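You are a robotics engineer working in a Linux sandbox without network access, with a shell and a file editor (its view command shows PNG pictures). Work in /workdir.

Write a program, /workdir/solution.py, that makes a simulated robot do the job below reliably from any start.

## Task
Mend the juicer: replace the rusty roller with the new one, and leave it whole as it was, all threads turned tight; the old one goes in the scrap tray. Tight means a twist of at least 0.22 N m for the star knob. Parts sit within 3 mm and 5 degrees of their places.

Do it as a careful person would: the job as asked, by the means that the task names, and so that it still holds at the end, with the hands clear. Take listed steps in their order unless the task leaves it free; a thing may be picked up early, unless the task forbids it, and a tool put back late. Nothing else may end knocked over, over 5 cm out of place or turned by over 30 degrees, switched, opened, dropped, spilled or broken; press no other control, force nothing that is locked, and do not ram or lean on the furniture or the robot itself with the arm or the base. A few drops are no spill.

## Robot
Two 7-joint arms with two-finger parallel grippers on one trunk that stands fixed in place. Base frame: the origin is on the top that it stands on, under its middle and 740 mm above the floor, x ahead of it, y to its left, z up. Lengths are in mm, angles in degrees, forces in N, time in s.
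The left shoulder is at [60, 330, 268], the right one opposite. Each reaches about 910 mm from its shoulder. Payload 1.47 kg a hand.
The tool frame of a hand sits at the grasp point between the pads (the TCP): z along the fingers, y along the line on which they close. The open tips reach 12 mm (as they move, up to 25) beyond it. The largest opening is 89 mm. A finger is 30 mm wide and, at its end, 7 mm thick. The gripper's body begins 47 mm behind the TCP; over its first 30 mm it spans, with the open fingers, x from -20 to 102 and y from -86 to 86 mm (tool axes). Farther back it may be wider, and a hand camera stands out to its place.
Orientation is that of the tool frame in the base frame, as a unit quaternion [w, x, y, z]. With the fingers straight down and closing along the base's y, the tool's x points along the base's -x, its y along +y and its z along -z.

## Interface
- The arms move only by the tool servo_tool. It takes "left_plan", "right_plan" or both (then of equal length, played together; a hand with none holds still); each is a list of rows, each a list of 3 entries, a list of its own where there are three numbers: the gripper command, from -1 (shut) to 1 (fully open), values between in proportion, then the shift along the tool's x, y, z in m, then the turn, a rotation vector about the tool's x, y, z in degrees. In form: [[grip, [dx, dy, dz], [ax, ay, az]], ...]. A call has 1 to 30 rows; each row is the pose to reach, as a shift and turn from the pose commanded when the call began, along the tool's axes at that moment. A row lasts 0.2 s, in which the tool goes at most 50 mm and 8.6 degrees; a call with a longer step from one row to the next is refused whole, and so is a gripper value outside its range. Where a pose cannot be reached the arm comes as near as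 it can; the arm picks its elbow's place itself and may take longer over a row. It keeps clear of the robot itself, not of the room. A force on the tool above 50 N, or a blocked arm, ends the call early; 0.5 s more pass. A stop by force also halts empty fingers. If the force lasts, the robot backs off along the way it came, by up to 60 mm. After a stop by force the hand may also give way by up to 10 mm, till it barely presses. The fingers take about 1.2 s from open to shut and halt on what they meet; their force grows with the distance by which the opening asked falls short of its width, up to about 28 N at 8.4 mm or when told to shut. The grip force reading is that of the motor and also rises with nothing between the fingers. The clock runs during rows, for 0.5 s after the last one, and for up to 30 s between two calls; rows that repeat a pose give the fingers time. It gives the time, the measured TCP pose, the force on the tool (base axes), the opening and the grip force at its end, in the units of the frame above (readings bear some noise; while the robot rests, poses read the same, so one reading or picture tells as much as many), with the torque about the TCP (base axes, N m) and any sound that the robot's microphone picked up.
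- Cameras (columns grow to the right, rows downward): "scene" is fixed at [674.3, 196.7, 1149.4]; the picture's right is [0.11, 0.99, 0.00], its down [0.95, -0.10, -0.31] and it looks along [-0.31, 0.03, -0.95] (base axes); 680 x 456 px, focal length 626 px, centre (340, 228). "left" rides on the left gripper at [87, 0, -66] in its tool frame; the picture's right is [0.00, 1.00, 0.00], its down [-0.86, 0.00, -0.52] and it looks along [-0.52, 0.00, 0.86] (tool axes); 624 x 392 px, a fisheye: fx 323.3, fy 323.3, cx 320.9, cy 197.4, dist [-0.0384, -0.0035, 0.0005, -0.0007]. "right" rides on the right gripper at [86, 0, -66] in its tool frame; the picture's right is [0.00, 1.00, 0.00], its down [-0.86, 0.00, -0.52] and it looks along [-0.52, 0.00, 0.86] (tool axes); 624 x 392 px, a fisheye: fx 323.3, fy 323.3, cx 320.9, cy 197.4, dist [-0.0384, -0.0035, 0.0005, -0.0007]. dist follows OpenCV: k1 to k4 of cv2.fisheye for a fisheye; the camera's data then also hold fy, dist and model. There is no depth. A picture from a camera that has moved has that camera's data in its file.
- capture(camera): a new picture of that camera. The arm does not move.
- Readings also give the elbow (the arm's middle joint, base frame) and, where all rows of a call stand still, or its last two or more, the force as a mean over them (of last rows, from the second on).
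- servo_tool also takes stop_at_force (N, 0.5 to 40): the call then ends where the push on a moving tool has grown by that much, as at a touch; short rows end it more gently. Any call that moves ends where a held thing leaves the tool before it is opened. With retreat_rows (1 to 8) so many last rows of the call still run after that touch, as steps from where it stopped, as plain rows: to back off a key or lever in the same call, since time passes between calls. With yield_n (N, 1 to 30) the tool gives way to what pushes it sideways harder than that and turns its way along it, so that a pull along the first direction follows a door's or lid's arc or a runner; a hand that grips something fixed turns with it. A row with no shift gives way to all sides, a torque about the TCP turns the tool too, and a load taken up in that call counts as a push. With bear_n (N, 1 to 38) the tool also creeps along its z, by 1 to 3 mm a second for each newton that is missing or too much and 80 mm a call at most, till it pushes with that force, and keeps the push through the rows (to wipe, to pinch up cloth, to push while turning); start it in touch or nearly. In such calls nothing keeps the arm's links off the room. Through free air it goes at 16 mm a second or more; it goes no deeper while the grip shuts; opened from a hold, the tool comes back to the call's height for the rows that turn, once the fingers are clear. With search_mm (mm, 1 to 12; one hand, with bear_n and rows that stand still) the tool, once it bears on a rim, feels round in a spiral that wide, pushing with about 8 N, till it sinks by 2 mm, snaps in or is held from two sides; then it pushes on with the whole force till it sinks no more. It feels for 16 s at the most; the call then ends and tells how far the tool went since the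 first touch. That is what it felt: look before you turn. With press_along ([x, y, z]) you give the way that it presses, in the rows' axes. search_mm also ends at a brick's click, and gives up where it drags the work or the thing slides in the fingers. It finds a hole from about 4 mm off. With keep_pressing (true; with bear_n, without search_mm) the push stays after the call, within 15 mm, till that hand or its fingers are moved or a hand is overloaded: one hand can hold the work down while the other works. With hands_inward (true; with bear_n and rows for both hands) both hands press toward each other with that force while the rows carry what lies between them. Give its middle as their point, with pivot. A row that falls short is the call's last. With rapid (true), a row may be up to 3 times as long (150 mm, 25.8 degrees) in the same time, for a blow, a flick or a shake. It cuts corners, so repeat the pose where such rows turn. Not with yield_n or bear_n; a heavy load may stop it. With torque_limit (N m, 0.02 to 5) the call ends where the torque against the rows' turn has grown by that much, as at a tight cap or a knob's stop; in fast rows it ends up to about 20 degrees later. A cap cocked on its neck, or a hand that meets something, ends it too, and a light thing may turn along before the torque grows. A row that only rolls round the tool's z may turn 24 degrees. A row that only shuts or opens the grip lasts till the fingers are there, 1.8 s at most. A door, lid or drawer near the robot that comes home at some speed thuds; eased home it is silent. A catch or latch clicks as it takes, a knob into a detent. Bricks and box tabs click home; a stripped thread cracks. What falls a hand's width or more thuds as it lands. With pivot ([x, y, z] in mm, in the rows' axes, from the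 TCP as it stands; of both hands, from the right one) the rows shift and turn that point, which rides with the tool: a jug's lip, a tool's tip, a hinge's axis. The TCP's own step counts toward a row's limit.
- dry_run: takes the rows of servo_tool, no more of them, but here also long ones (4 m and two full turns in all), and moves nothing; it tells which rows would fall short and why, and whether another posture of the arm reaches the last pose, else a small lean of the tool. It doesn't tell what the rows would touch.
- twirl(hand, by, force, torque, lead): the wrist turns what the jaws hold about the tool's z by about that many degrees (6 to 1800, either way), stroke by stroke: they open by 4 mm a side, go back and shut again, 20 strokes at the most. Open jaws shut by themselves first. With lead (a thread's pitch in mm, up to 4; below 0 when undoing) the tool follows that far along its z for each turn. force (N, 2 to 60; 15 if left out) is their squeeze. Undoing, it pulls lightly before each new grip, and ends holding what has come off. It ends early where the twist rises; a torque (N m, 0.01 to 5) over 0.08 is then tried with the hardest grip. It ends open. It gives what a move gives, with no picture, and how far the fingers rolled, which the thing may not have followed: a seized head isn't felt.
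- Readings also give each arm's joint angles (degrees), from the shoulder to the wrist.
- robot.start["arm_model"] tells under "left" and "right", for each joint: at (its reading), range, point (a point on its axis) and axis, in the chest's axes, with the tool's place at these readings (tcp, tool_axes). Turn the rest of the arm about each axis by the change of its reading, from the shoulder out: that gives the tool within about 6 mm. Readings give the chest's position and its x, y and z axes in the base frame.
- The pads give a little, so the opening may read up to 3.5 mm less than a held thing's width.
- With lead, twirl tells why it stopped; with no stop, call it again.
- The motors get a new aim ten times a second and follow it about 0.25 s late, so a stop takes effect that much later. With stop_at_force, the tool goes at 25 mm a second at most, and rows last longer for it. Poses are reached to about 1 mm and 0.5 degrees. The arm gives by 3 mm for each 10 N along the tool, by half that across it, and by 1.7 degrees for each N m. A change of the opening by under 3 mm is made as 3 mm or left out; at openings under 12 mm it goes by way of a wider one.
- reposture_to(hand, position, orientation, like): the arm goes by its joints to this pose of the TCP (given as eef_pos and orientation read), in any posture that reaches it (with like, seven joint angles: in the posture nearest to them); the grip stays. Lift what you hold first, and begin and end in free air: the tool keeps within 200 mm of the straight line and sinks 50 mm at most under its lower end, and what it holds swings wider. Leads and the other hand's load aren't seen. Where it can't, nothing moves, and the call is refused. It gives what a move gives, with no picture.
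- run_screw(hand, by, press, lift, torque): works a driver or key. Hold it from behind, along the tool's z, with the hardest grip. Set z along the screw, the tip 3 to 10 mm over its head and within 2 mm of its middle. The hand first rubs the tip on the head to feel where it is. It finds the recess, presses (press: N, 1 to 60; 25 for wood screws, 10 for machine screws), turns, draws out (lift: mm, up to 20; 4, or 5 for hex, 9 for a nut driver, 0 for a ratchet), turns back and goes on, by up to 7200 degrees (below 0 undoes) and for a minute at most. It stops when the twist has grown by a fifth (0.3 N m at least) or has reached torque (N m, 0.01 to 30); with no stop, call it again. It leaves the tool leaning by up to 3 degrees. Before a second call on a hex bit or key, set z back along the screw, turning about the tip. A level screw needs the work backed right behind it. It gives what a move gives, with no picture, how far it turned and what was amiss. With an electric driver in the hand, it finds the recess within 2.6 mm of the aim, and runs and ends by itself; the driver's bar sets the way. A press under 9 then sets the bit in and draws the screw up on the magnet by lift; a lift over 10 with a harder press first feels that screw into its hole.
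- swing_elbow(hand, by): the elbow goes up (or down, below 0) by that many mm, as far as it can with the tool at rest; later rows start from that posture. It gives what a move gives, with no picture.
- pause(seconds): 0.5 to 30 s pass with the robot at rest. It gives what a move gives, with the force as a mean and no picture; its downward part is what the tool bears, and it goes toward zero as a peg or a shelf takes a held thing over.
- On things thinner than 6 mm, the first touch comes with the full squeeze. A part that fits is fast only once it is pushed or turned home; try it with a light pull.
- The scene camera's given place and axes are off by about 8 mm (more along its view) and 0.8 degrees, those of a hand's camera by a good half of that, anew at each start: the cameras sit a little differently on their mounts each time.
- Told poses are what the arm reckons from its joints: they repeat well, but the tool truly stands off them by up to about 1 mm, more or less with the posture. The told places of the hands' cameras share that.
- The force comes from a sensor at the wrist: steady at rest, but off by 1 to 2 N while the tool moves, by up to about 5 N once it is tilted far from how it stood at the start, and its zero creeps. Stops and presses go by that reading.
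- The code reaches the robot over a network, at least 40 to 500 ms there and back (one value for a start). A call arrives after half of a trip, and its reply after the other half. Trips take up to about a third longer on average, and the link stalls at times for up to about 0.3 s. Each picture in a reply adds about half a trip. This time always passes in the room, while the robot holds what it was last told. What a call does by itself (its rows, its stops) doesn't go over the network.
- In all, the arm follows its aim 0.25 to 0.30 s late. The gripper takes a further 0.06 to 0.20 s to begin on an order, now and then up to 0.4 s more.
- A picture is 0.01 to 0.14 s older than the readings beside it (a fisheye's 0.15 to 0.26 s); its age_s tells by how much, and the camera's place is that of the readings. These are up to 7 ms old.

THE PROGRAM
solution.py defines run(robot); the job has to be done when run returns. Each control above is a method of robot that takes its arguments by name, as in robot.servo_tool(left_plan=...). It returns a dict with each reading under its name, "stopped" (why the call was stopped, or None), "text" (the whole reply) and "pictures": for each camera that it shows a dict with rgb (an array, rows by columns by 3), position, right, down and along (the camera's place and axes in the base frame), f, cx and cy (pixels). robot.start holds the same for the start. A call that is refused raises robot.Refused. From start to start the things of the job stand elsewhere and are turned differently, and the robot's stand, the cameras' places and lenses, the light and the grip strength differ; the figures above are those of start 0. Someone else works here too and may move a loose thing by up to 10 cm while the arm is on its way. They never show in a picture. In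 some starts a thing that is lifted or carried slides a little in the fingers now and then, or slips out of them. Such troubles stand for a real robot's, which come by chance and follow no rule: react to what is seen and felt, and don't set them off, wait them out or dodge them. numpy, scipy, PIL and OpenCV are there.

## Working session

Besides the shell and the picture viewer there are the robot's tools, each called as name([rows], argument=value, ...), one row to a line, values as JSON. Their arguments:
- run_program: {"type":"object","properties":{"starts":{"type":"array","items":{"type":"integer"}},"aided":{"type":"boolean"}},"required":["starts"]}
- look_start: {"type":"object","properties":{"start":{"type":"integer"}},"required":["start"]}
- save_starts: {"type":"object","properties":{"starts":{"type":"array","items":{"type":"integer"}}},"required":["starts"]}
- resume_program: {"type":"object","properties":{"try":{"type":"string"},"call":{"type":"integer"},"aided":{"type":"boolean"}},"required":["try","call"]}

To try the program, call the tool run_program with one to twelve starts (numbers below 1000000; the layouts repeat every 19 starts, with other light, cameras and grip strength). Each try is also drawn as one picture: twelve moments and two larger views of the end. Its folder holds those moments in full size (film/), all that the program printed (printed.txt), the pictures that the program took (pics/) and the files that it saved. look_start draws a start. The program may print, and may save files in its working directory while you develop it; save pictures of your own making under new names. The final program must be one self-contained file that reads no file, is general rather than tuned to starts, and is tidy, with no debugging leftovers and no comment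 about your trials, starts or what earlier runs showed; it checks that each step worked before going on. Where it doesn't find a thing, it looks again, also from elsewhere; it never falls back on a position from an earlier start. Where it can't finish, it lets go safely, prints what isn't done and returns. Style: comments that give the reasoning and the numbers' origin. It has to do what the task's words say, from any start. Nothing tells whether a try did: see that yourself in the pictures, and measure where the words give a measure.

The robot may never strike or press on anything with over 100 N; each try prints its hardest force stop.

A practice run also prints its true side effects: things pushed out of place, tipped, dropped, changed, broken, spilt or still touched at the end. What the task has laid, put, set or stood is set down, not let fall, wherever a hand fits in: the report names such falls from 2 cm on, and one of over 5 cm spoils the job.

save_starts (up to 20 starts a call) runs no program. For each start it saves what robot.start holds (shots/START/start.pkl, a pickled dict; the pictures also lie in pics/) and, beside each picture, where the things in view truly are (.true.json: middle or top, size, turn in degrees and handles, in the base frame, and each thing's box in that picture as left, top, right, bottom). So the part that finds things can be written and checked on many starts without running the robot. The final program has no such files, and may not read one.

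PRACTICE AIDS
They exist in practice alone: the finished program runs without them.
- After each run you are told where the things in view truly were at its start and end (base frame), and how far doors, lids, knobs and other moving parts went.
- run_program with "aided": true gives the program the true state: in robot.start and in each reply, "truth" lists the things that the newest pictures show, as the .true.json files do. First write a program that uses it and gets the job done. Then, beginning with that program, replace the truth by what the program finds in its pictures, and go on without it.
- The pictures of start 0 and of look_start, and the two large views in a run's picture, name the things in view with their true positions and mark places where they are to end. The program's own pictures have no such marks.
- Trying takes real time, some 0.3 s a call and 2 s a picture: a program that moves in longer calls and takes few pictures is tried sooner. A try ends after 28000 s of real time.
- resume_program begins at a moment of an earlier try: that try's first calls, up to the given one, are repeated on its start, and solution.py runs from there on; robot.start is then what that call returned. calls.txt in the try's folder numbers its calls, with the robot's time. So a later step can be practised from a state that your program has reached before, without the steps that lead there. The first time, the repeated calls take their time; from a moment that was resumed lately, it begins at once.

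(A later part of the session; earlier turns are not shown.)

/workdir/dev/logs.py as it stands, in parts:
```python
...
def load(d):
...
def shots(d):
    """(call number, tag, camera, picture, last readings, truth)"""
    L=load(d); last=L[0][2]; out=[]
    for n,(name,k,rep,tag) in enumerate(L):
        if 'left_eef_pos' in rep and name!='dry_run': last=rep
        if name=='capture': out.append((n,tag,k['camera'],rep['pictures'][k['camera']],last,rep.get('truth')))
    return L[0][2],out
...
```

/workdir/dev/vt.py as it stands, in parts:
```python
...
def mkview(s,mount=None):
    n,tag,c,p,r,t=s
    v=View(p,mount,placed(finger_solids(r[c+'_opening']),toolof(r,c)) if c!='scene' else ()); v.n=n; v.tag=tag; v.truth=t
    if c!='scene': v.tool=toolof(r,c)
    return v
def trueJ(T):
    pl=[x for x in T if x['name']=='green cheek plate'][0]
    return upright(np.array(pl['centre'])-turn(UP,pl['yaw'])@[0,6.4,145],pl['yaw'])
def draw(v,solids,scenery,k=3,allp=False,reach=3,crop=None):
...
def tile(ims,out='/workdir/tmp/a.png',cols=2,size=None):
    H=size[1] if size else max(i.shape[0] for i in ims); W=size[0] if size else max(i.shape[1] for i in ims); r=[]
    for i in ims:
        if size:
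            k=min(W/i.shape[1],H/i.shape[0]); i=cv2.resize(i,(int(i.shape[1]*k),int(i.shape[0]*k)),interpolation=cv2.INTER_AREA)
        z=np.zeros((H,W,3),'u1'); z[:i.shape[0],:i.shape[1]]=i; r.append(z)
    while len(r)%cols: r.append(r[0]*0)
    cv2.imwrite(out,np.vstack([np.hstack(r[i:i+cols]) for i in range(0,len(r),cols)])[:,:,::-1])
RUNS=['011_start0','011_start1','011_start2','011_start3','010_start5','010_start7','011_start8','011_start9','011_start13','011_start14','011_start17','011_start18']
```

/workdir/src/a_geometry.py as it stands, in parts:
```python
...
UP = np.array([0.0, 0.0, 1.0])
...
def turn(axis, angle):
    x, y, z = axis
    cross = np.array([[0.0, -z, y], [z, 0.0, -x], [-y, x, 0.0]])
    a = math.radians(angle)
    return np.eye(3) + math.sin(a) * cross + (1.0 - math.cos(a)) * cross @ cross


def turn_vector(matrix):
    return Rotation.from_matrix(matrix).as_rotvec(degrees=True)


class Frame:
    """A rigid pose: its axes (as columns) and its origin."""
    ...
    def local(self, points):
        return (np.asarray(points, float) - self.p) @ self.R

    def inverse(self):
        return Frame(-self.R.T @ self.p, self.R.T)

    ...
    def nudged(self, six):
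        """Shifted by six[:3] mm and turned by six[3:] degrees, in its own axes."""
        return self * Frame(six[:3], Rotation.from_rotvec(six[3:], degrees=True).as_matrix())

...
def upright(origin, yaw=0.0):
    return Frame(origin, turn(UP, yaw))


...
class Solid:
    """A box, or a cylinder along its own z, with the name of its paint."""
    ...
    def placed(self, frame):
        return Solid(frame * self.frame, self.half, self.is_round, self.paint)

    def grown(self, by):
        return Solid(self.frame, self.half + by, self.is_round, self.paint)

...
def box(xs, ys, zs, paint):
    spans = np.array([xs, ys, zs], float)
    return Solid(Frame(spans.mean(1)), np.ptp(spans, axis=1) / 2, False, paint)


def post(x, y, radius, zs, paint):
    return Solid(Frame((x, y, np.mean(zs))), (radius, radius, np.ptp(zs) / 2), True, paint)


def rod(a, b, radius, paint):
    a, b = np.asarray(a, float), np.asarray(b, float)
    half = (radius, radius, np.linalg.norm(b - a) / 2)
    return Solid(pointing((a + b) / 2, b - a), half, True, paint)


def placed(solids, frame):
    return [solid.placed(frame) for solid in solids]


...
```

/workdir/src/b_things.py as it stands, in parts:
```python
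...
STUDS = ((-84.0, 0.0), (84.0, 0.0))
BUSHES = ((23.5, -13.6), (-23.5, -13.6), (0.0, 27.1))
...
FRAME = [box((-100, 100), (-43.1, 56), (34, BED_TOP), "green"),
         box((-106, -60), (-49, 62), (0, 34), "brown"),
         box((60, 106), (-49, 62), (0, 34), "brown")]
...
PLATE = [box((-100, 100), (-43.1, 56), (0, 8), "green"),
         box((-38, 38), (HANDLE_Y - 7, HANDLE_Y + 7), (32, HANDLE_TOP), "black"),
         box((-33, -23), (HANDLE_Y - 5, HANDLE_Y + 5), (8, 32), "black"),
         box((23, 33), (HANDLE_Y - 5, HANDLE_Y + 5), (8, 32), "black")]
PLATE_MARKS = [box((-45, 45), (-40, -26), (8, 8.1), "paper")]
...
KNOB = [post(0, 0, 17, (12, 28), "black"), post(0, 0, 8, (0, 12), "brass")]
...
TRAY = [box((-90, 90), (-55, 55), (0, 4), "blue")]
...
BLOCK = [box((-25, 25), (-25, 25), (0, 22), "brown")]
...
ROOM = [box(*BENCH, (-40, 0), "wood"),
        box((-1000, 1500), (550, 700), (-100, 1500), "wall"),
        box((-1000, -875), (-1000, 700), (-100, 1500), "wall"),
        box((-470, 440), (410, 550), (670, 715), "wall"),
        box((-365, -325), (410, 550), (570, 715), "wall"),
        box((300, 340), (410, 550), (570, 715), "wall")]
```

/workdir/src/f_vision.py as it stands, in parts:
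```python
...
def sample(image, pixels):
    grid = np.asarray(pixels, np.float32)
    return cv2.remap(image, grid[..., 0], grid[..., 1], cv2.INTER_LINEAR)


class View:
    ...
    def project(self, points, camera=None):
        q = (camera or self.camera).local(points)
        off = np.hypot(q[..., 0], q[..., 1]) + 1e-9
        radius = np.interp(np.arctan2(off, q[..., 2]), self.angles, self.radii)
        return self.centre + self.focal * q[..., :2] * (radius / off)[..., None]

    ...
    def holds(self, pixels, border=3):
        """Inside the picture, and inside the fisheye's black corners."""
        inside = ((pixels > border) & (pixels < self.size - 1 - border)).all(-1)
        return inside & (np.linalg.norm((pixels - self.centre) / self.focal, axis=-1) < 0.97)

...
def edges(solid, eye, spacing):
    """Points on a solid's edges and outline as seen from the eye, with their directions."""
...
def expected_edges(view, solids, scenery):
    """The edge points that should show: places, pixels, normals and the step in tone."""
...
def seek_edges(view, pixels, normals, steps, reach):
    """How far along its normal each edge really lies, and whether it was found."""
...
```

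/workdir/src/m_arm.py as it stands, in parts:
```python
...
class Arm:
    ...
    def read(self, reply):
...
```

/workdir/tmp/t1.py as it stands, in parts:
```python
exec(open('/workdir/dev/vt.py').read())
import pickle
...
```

View /workdir/tmp/a.png

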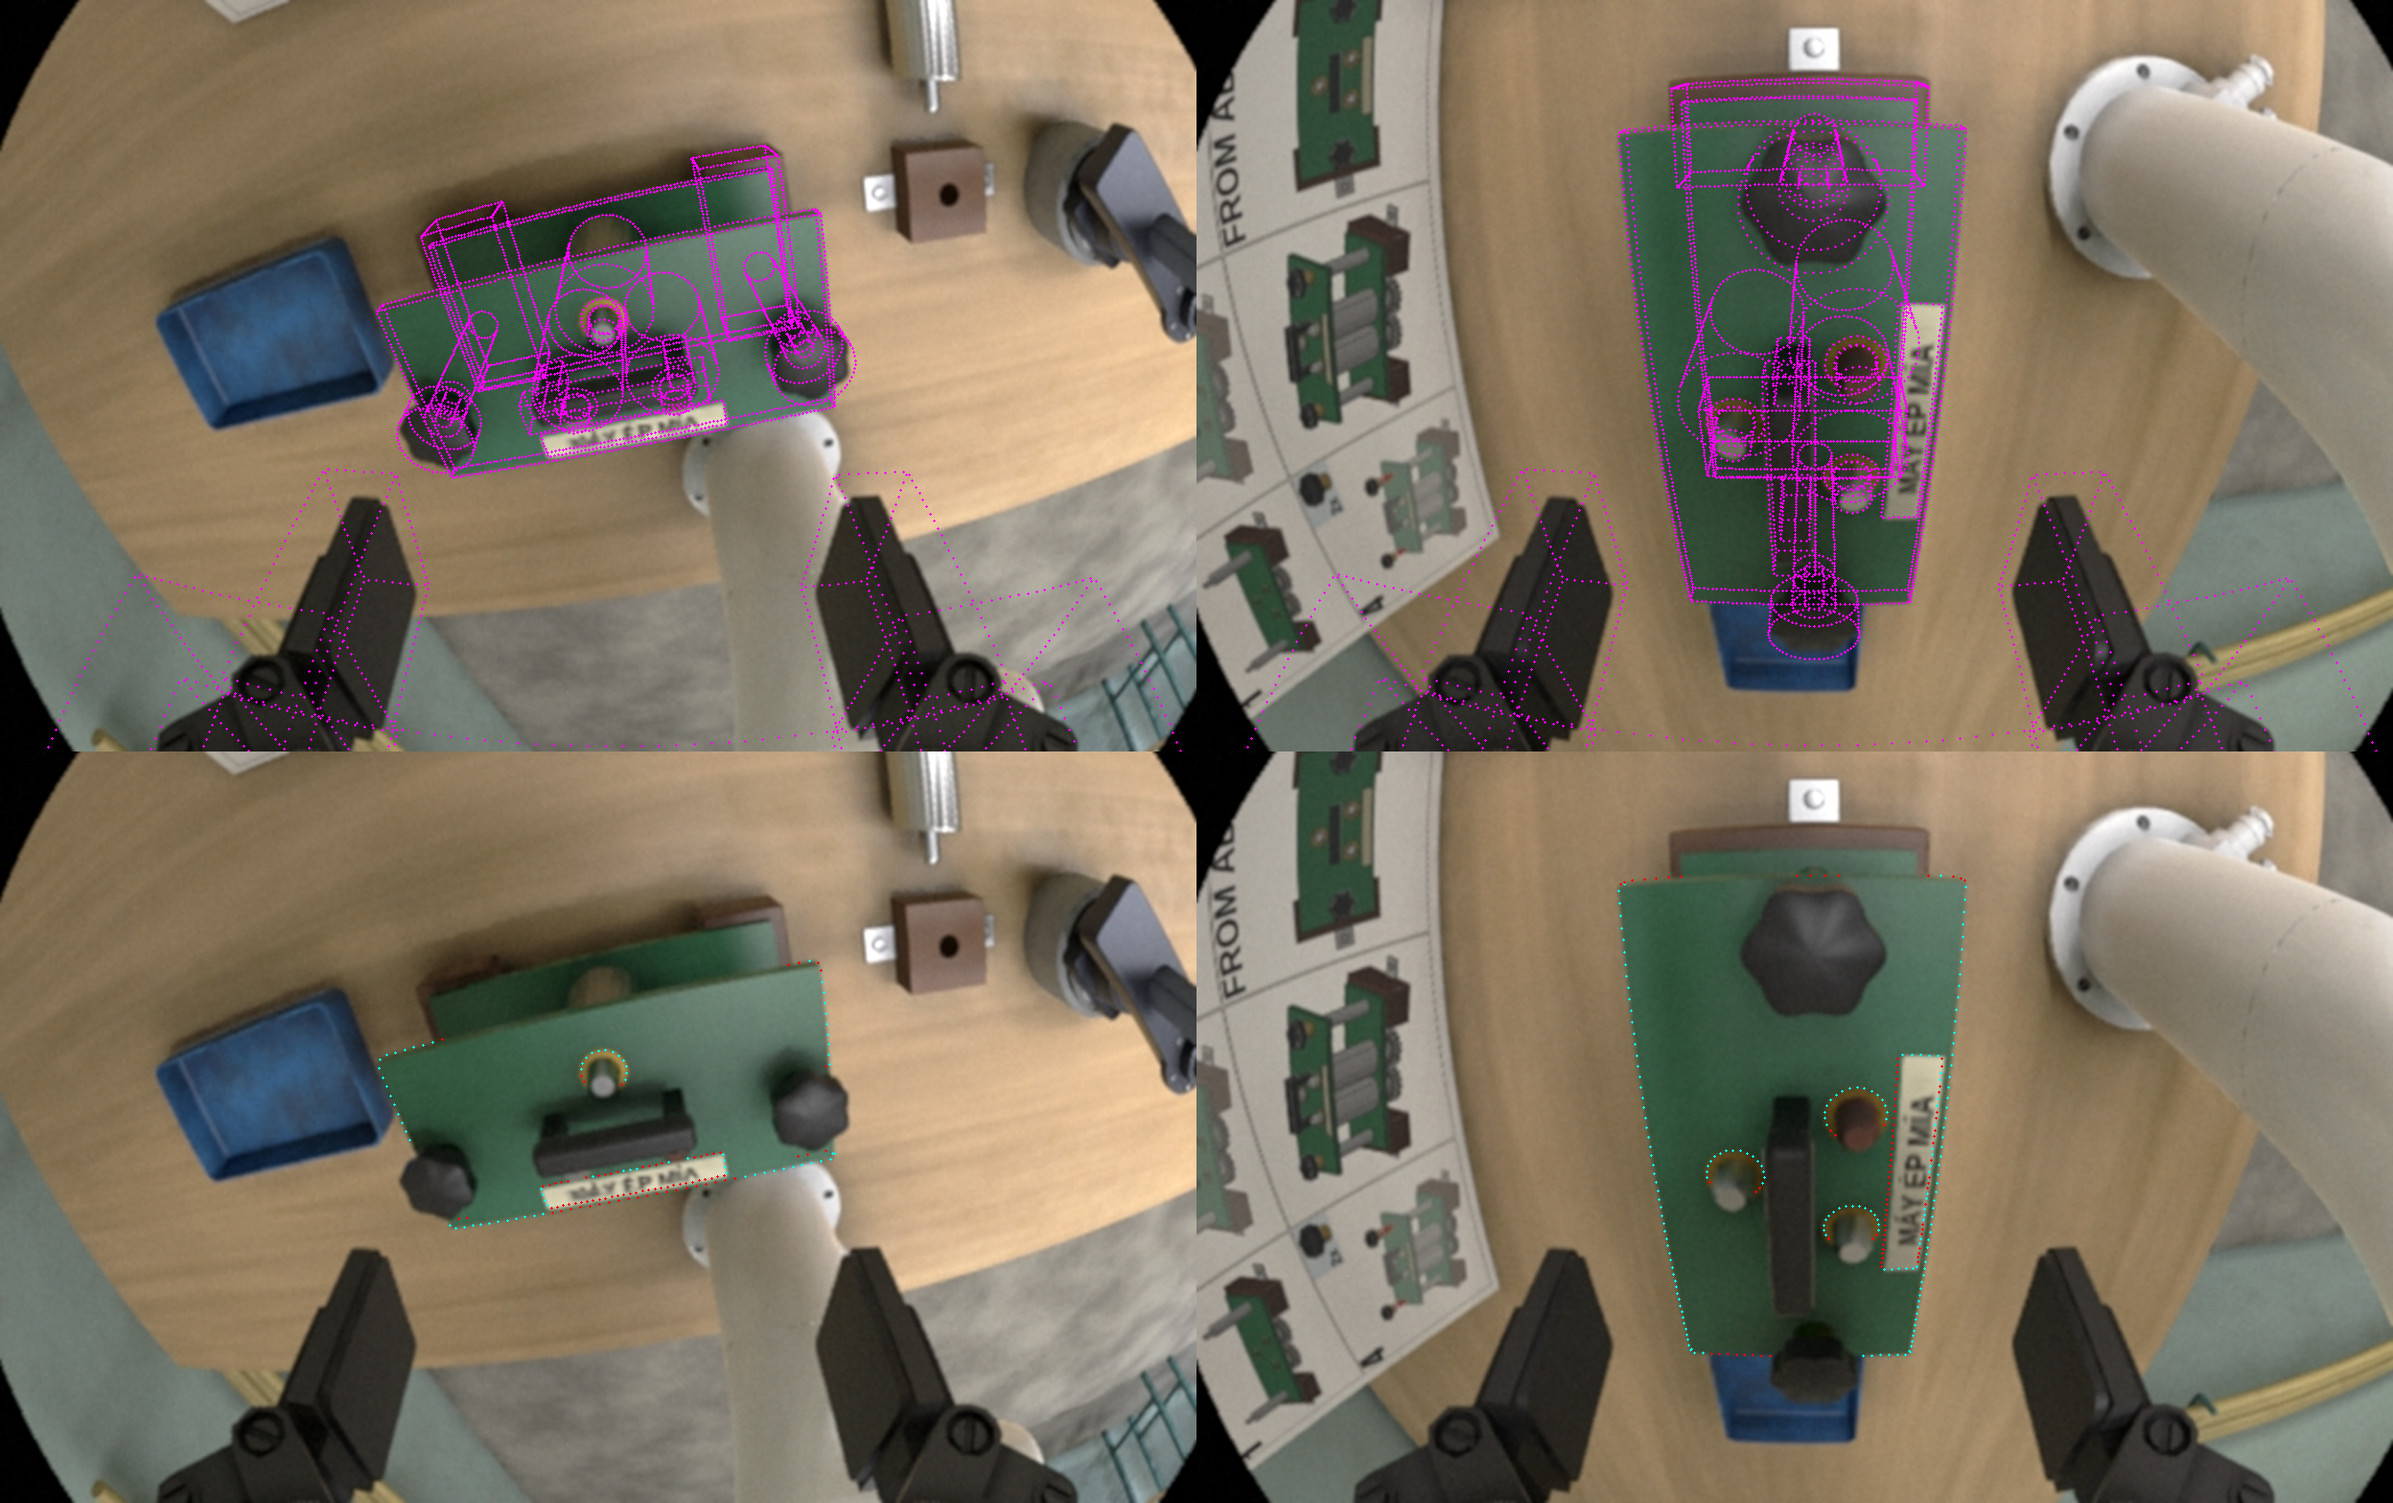

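```bash
cd /workdir && cat > dev/refine.py <<'E'
exec(open('/workdir/dev/vt.py').read())
def refine(cases,solids,reach,prior=3.0,tie=None):
    """cases: (view, frame, scenery). returns new solids, and prints"""
    rows=[[] for _ in solids]
    for v,F,scen in cases:
        W=placed(solids,F)
        pts,px,n,st=expected_edges(v,W,scen)
        if not len(pts): continue
        sh,ok=seek_edges(v,px,n,st,reach)
        # owner
        own=np.full(len(pts),-1); apart=np.linalg.norm(W[0].frame.p-v.camera.p)/v.focal[0]
        for i,s in enumerate(W):
            E=edges(s,v.camera.p,apart*max(3.5,s.half.max()/18))[0]
            own[(np.abs(pts[:,None]-E[None]).sum(-1).min(1)<1e-6)&(own<0)]=i
        for i,s in enumerate(W):
            m=ok&(own==i)
            if not m.any(): continue
            q=s.frame.local(pts[m])/s.half; J=[]
            for j in range(6):
                d=np.zeros((m.sum(),3))
                if j<3: d[:,j]=1
                elif s.is_round and j==3: d[:,:2]=q[:,:2]
                elif s.is_round and j==4: pass
                else: d[:,j-3]=q[:,j-3]
                J.append(((v.project(pts[m]+0.05*d@s.frame.R.T)-px[m])*n[m]).sum(1)/0.05)
            rows[i].append(np.column_stack(J+[sh[m]]))
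    out=[]
    for s,r in zip(solids,rows):
        if not r: out.append(s); continue
        r=np.vstack(r); A,b=r[:,:6].copy(),r[:,6]; x=np.zeros(6)
        if s.half[2]<0.5: A[:,5]=0; A[:,2]=0
        for sc in np.geomspace(reach,0.6,6):
            w=1/(1+((b-A@x)/sc)**2)**2
            x=np.linalg.solve(A.T@(A*w[:,None])+np.eye(6)*prior,A.T@(w*b))
        if s.is_round: x[4]=x[3]
        t=Solid(s.frame.nudged(np.r_[x[:3],0,0,0]),s.half+x[3:],s.is_round,s.paint); t.n=len(b); t.ok=(np.abs(b-A@x)<1).mean(); out.append(t)
    return out
def show(solids):
    for s in solids:
        c,h=s.frame.p,s.half
        print(f'{s.paint:7s}',(f'post {c[0]:.2f} {c[1]:.2f} r={h[0]:.2f}' if s.is_round else f'box ({c[0]-h[0]:.2f},{c[0]+h[0]:.2f}) ({c[1]-h[1]:.2f},{c[1]+h[1]:.2f})'),f'z ({c[2]-h[2]:.2f},{c[2]+h[2]:.2f})',getattr(s,'n',0),round(getattr(s,'ok',0),2))
E
cat > tmp/t2.py <<'E'
exec(open('/workdir/dev/refine.py').read())
import pickle
cal=pickle.load(open('/workdir/tmp/cal.pkl','rb'))
up=Frame((0,0,123))
model=placed(PLATE[:1]+PLATE_MARKS[:4]+PLATE[1:],up)+FRAME[:3]+placed(BLOCK+[post(0,0,7,(22,22.1),'hole')],Frame((205,20,0)))+[s for x,y in STUDS for s in placed(KNOB[:1],Frame((x,y,131)))]
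rest=placed(PLATE_MARKS[4:],up)+FRAME[3:]+[post(x,y,6.5,(131,144),'unsure') for x,y in BUSHES]+[post(x,y,22,(42,121),'unsure') for x,y in BUSHES]+ROOM+placed(TRAY,Frame((-260,20,0)))+[box((-100,100),(-60,70),(0,33),'unsure').grown(np.array([-40,0,0]))]
D={}
for d in RUNS:
    st,S=shots(d); M=Frame(*cal[d][2:]); D[d]=[trueJ(st['truth']),Frame(*cal[d][:2]),[mkview(s,M) for s in S if s[2]!='scene']]
for it,reach in enumerate((8,5,3,2,2)):
    model=refine([(v,J,placed(rest,J)) for J0,J,V in D.values() for v in V],model,reach)
    if it>0:
        model[0]=placed(PLATE[:1],up)[0] if it<4 else model[0]
        for d,(J0,J,V) in D.items():
            J,share=fit(V,model[:13],J,(20,20,0,0,0,5),placed(rest+model[13:],J),(3,2),True); D[d][1]=J
            M=V[0].told.inverse()*V[0].camera; cal[d]=(J.p,J.R,M.p,M.R)
            if it==4: print(d,J0.local(J.p),round(J.yaw-J0.yaw,2),round(share,2),M.p,turn_vector(M.R))
show(model)
pickle.dump(cal,open('/workdir/tmp/cal.pkl','wb'))
E
time python3 tmp/t2.py
```

```text
011_start0 [-0.49  0.59  0.  ] -0.07 0.76 [-0.31  3.86 -5.55] [-0.21 -0.12  0.  ]
011_start1 [ 0.14 -0.51  0.  ] 0.03 0.7 [-1.16  2.4  -4.19] [-0.29  0.57 -0.  ]
011_start2 [ 0.26 -0.15  0.  ] -0.02 0.65 [ 1.89 -1.68  2.7 ] [-0.41 -0.17  0.05]
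011_start3 [-1.05 -0.23  0.  ] -0.05 0.76 [ 4.71  0.56 -1.79] [0.21 0.28 0.2 ]
010_start5 [ 0.   -0.81  0.  ] -0.22 0.62 [ 0.55  3.01 -3.22] [ 0.06 -0.2  -0.16]
010_start7 [-0.11 -0.12  0.  ] 0.04 0.65 [  0.6   -1.36 -10.61] [-0.04 -0.18  0.26]
011_start8 [-0.89  0.43  0.  ] 0.04 0.67 [ 4.41 -0.66  6.56] [-0.57  0.19 -0.49]
011_start9 [-0.64 -0.07  0.  ] -0.09 0.73 [-2.65 -0.28 -0.43] [0.16 0.14 0.55]
011_start13 [ 0.95 -0.2   0.  ] 0.04 0.58 [-1.91  1.43 -4.35] [ 0.64  0.55 -0.42]
011_start14 [-0.41 -0.72  0.  ] -0.03 0.74 [-0.74 -0.54  3.07] [-0.17  0.33  0.06]
011_start17 [ 0.24 -0.09  0.  ] -0.0 0.68 [  0.61   0.72 -14.82] [-0.49 -0.17 -0.29]
011_start18 [-0.64  0.44  0.  ] -0.02 0.64 [-1.07  8.18  2.02] [-0.85 -0.22 -0.12]
green   box (-100.00,100.04) (-43.00,55.98) z (123.30,130.90) 8353 0.97
paper   box (-45.27,45.19) (-40.72,-27.41) z (131.00,131.10) 3967 1.0
brass   post 23.58 -13.64 r=10.52 z (131.00,131.10) 1294 0.98
brass   post -23.44 -13.62 r=10.57 z (131.00,131.10) 1279 0.99
brass   post 0.04 27.15 r=10.56 z (131.00,131.10) 1451 0.97
black   box (-32.74,33.21) (0.55,13.24) z (155.08,164.80) 3120 0.85
black   box (-30.98,-22.47) (1.38,12.48) z (131.90,154.32) 333 0.86
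black   box (23.04,31.42) (1.40,12.53) z (131.88,154.48) 562 0.94
green   box (-99.98,100.02) (-43.07,56.02) z (34.89,42.77) 4941 0.92
brown   box (-109.52,-60.31) (-49.80,62.35) z (1.10,33.51) 5100 0.86
brown   box (59.82,109.88) (-49.74,63.00) z (1.91,33.19) 5795 0.91
brown   box (189.93,227.30) (-10.01,50.49) z (1.33,25.76) 3047 0.83
hole    post 207.03 20.11 r=10.14 z (22.00,22.10) 16 0.81
black   post -83.50 -0.02 r=17.32 z (146.61,156.67) 2914 0.73
black   post 84.06 -0.02 r=17.55 z (146.92,156.23) 3037 0.75
real	0m35.032s
user	0m34.495s
sys	0m0.700s
```

```bash
cd /workdir && cat > tmp/t3.py <<'E'
exec(open('/workdir/dev/refine.py').read())
import pickle
cal=pickle.load(open('/workdir/tmp/cal.pkl','rb'))
def ortho(V,F,xs,ys,z,k,lines=10):
    g=np.stack(np.meshgrid(np.arange(*xs,1/k),np.arange(ys[1],ys[0],-1/k),z),-1)[:,:,0]; P=F(g); acc=0;w=0
    for v in V:
        px=v.project(P); ok=v.holds(px)[...,None]; acc=acc+sample(v.rgb,px)*ok; w=w+ok
    im=(acc/np.maximum(w,1)).astype('u1').copy()
    for x in range(xs[0],xs[1],lines): cv2.line(im,(int((x-xs[0])*k),0),(int((x-xs[0])*k),8),(255,255,0),1); (x//lines)%2 or cv2.putText(im,str(x),(int((x-xs[0])*k),20),0,.4,(255,255,0))
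    for y in range(ys[0],ys[1],lines): cv2.line(im,(0,int((ys[1]-y)*k)),(8,int((ys[1]-y)*k)),(255,255,0),1); (y//lines)%2 or cv2.putText(im,str(y),(10,int((ys[1]-y)*k)),0,.4,(255,255,0))
    cv2.putText(im,f'z={z}',(im.shape[1]-70,im.shape[0]-8),0,.6,(255,255,0),2)
    return im
ims=[]
d='011_start8'; st,S=shots(d); M=Frame(*cal[d][2:]); J=Frame(*cal[d][:2]); V=[mkview(s,M) for s in S if s[1] in('roller','block')]
ims+=[ortho(V,J,(150,270),(-40,80),z,4) for z in(20,25,30,35)]
d='011_start2'; st,S=shots(d); M=Frame(*cal[d][2:]); J=Frame(*cal[d][:2]); V=[mkview(s,M) for s in S if s[1] in('roller','block')]
ims+=[ortho(V,Frame(),(-140,100),(-120,120),z,2,20) for z in(40,90,105,120)]
tile(ims,cols=4)
E
python3 tmp/t3.py
```

```text
(no output)
```

View /workdir/tmp/a.png

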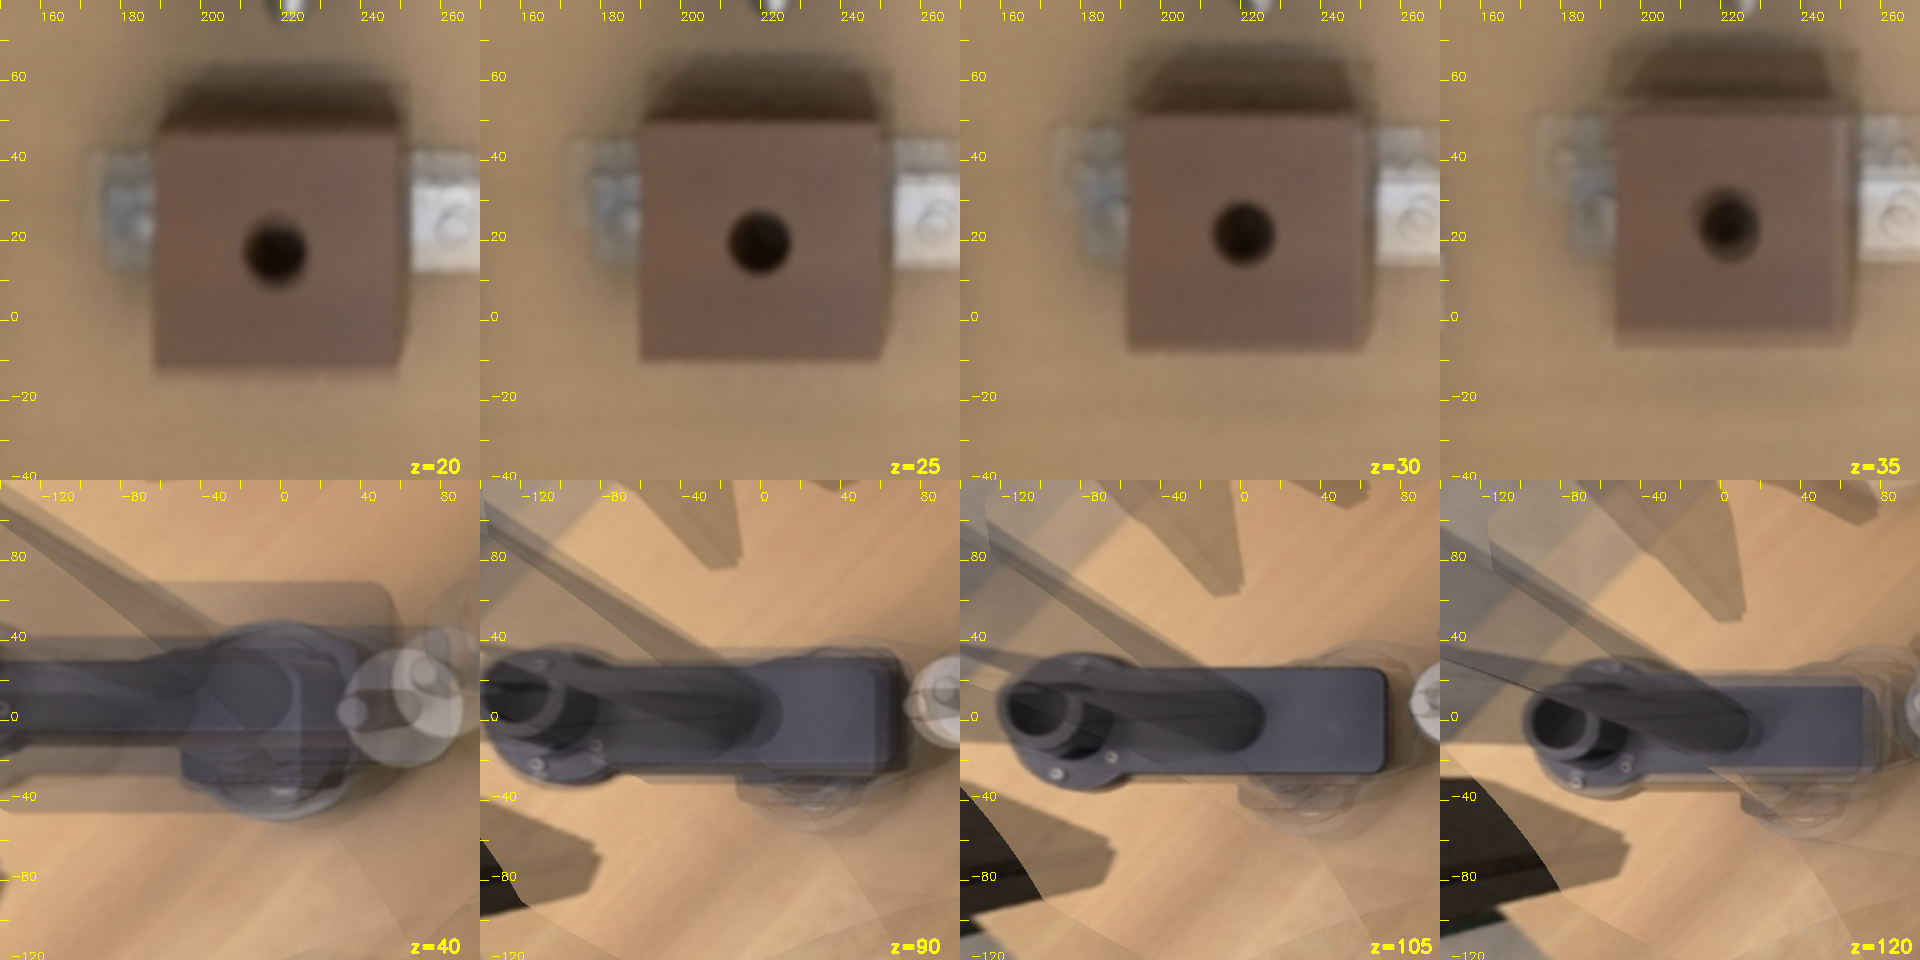

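```bash
cd /workdir && cat > src/b_things.py <<'E'


# ---------------------------------------------------------------------------
# The things, as measured in calibrated pictures and by touch
# ---------------------------------------------------------------------------

# The juicer's frame lies on the bench midway between the studs, x along the
# machine and y away from the label. Edges of the paint "unsure" aren't fitted.
STUDS = ((-84.0, 0.0), (84.0, 0.0))
BUSHES = ((23.5, -13.6), (-23.5, -13.6), (0.0, 27.1))
BED_TOP, ROLLER_SEAT, PLATE_SEAT, KNOB_SEAT, STUD_TOP = 43.0, 82.0, 123.0, 131.0, 143.0

BED = [box((-100, 100), (-43, 56), (35, BED_TOP), "green"),
       box((-110, -60), (-49.5, 62.5), (0, 35), "brown"),
       box((60, 110), (-49.5, 62.5), (0, 35), "brown")]
FITTINGS = [box((-60, 60), (-43, 56), (0, 35), "unsure"), box((-134, 134), (-5, 18), (0, 3), "unsure")]
FITTINGS += [post(x, y, 9, (BED_TOP, PLATE_SEAT), "unsure") for x, y in STUDS]
FITTINGS += [post(x, y, 4, (PLATE_SEAT, STUD_TOP), "unsure") for x, y in STUDS]

# The plate's frame is on its underside, between the stud holes.
HANDLE_Y = 6.5
PLATE = [box((-100, 100), (-43, 56), (0, 8), "green"),
         box((-33, 33), (HANDLE_Y - 6.5, HANDLE_Y + 6.5), (32, 43), "black"),
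         box((-31.5, -22.5), (HANDLE_Y - 5.5, HANDLE_Y + 5.5), (8, 32), "black"),
         box((22.5, 31.5), (HANDLE_Y - 5.5, HANDLE_Y + 5.5), (8, 32), "black")]
PLATE_MARKS = [box((-45.2, 45.2), (-40.7, -27.4), (8, 8.1), "paper")]
PLATE_MARKS += [post(x, y, 10.5, (8, 8.1), "brass") for x, y in BUSHES]
PLATE_MARKS += [post(x, y, 7, (8, 8.2), "unsure") for x, y in BUSHES]

# The knob's frame is under its sleeve.
KNOB = [post(0, 0, 17, (14, 27), "black"), post(0, 0, 8, (0, 14), "brass")]


def roller(side="unsure", ends="unsure"):
    """A roller about its middle, z along its axis."""
    return [post(0, 0, 22, (-39, 39), side), post(0, 0, 6, (-62, 62), side),
            post(0, 0, 21.9, (-39.1, 39.1), ends)]


TRAY = [box((-90, 90), (-55, 55), (0, 4), "blue")]
TRAY += [box((x - 1.5, x + 1.5), (-55, 55), (0, 36), "blue") for x in (-88.5, 88.5)]
TRAY += [box((-90, 90), (y - 1.5, y + 1.5), (0, 36), "blue") for y in (-53.5, 53.5)]

# The block with a hole, in which a roller can stand.
BLOCK_TOP = 26.0
BLOCK = [box((-30, 30), (-30, 30), (0, BLOCK_TOP), "brown"), post(0, 0, 8, (26, 26.1), "hole"),
         box((-54, 54), (-11, 11), (0, 3), "unsure")]

# The leaflet's frame is the middle of its front edge; it leans back over its foot.
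LEAFLET = [box((-210, 210), (0, 328), (-2, 0), "paper").placed(Frame(axes=turn((1, 0, 0), 54))),
           box((-210, 210), (2, 193), (0, 2), "unsure")]

# The mast between the two arms, in the base frame.
MAST = [post(0, 0, 50, (0, 92), "unsure"), box((-125, 73), (-28, 28), (90, 106), "unsure"),
        rod((-8, 0, 100), (-160, 0, 800), 22, "unsure")]

# The juicer is screwed to its bench, so the walls and the wall shelf with its
# brackets have their places in the juicer's frame.
BENCH = ((-700, 700), (-325, 535))
ROOM = [box(*BENCH, (-40, 0), "wood"),
        box((-1000, 1500), (550, 700), (-100, 1500), "unsure"),
        box((-1000, -875), (-1000, 700), (-100, 1500), "unsure"),
        box((-470, 440), (410, 550), (670, 715), "unsure"),
        box((-365, -325), (410, 550), (570, 715), "unsure"),
        box((300, 340), (410, 550), (570, 715), "unsure")]
E
cat > tmp/t4.py <<'E'
exec(open('/workdir/dev/refine.py').read())
import pickle
cal=pickle.load(open('/workdir/tmp/cal.pkl','rb'))
def rollerF(t):
    return Frame(t['centre'],turn(UP,t['yaw'])@turn((1,0,0),t['tilt']))
ims=[]
for d,ns in (('010_start7',(25,30,42)),('011_start2',(24,31,34))):
    st,S=shots(d); M=Frame(*cal[d][2:]); J=Frame(*cal[d][:2])
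    T=st['truth']+[t for s in S for t in s[5]]
    lf=[x for x in T if x['name']=='leaflet'][0]; L=upright(np.array(lf['centre'])*(1,1,0),lf['yaw'])*Frame((0,-96.5,0))
    r=[x for x in T if x['name']=='roller' and abs(x['centre'][2]-82)>3][0]
    sol=placed(LEAFLET,L)+MAST+placed(roller()[:2],rollerF(r))+placed(placed(TRAY[1:],Frame((-260,20,0)))+placed(BLOCK,Frame((220,20,0)))+FITTINGS[1:2]+ROOM[:1],J)+[post(60,y,r_,z,'w') for y in(330,-330) for r_,z in((64,(0,10)),(50,(0,200)),(60,(170,330)))]
    for s in S:
        if s[0] in ns: ims.append(draw(mkview(s,M if s[2]!='scene' else None),sol,[],2,True))
tile(ims,cols=2,size=(1000,660))
E
python3 tmp/t4.py
```

```text
(no output)
```

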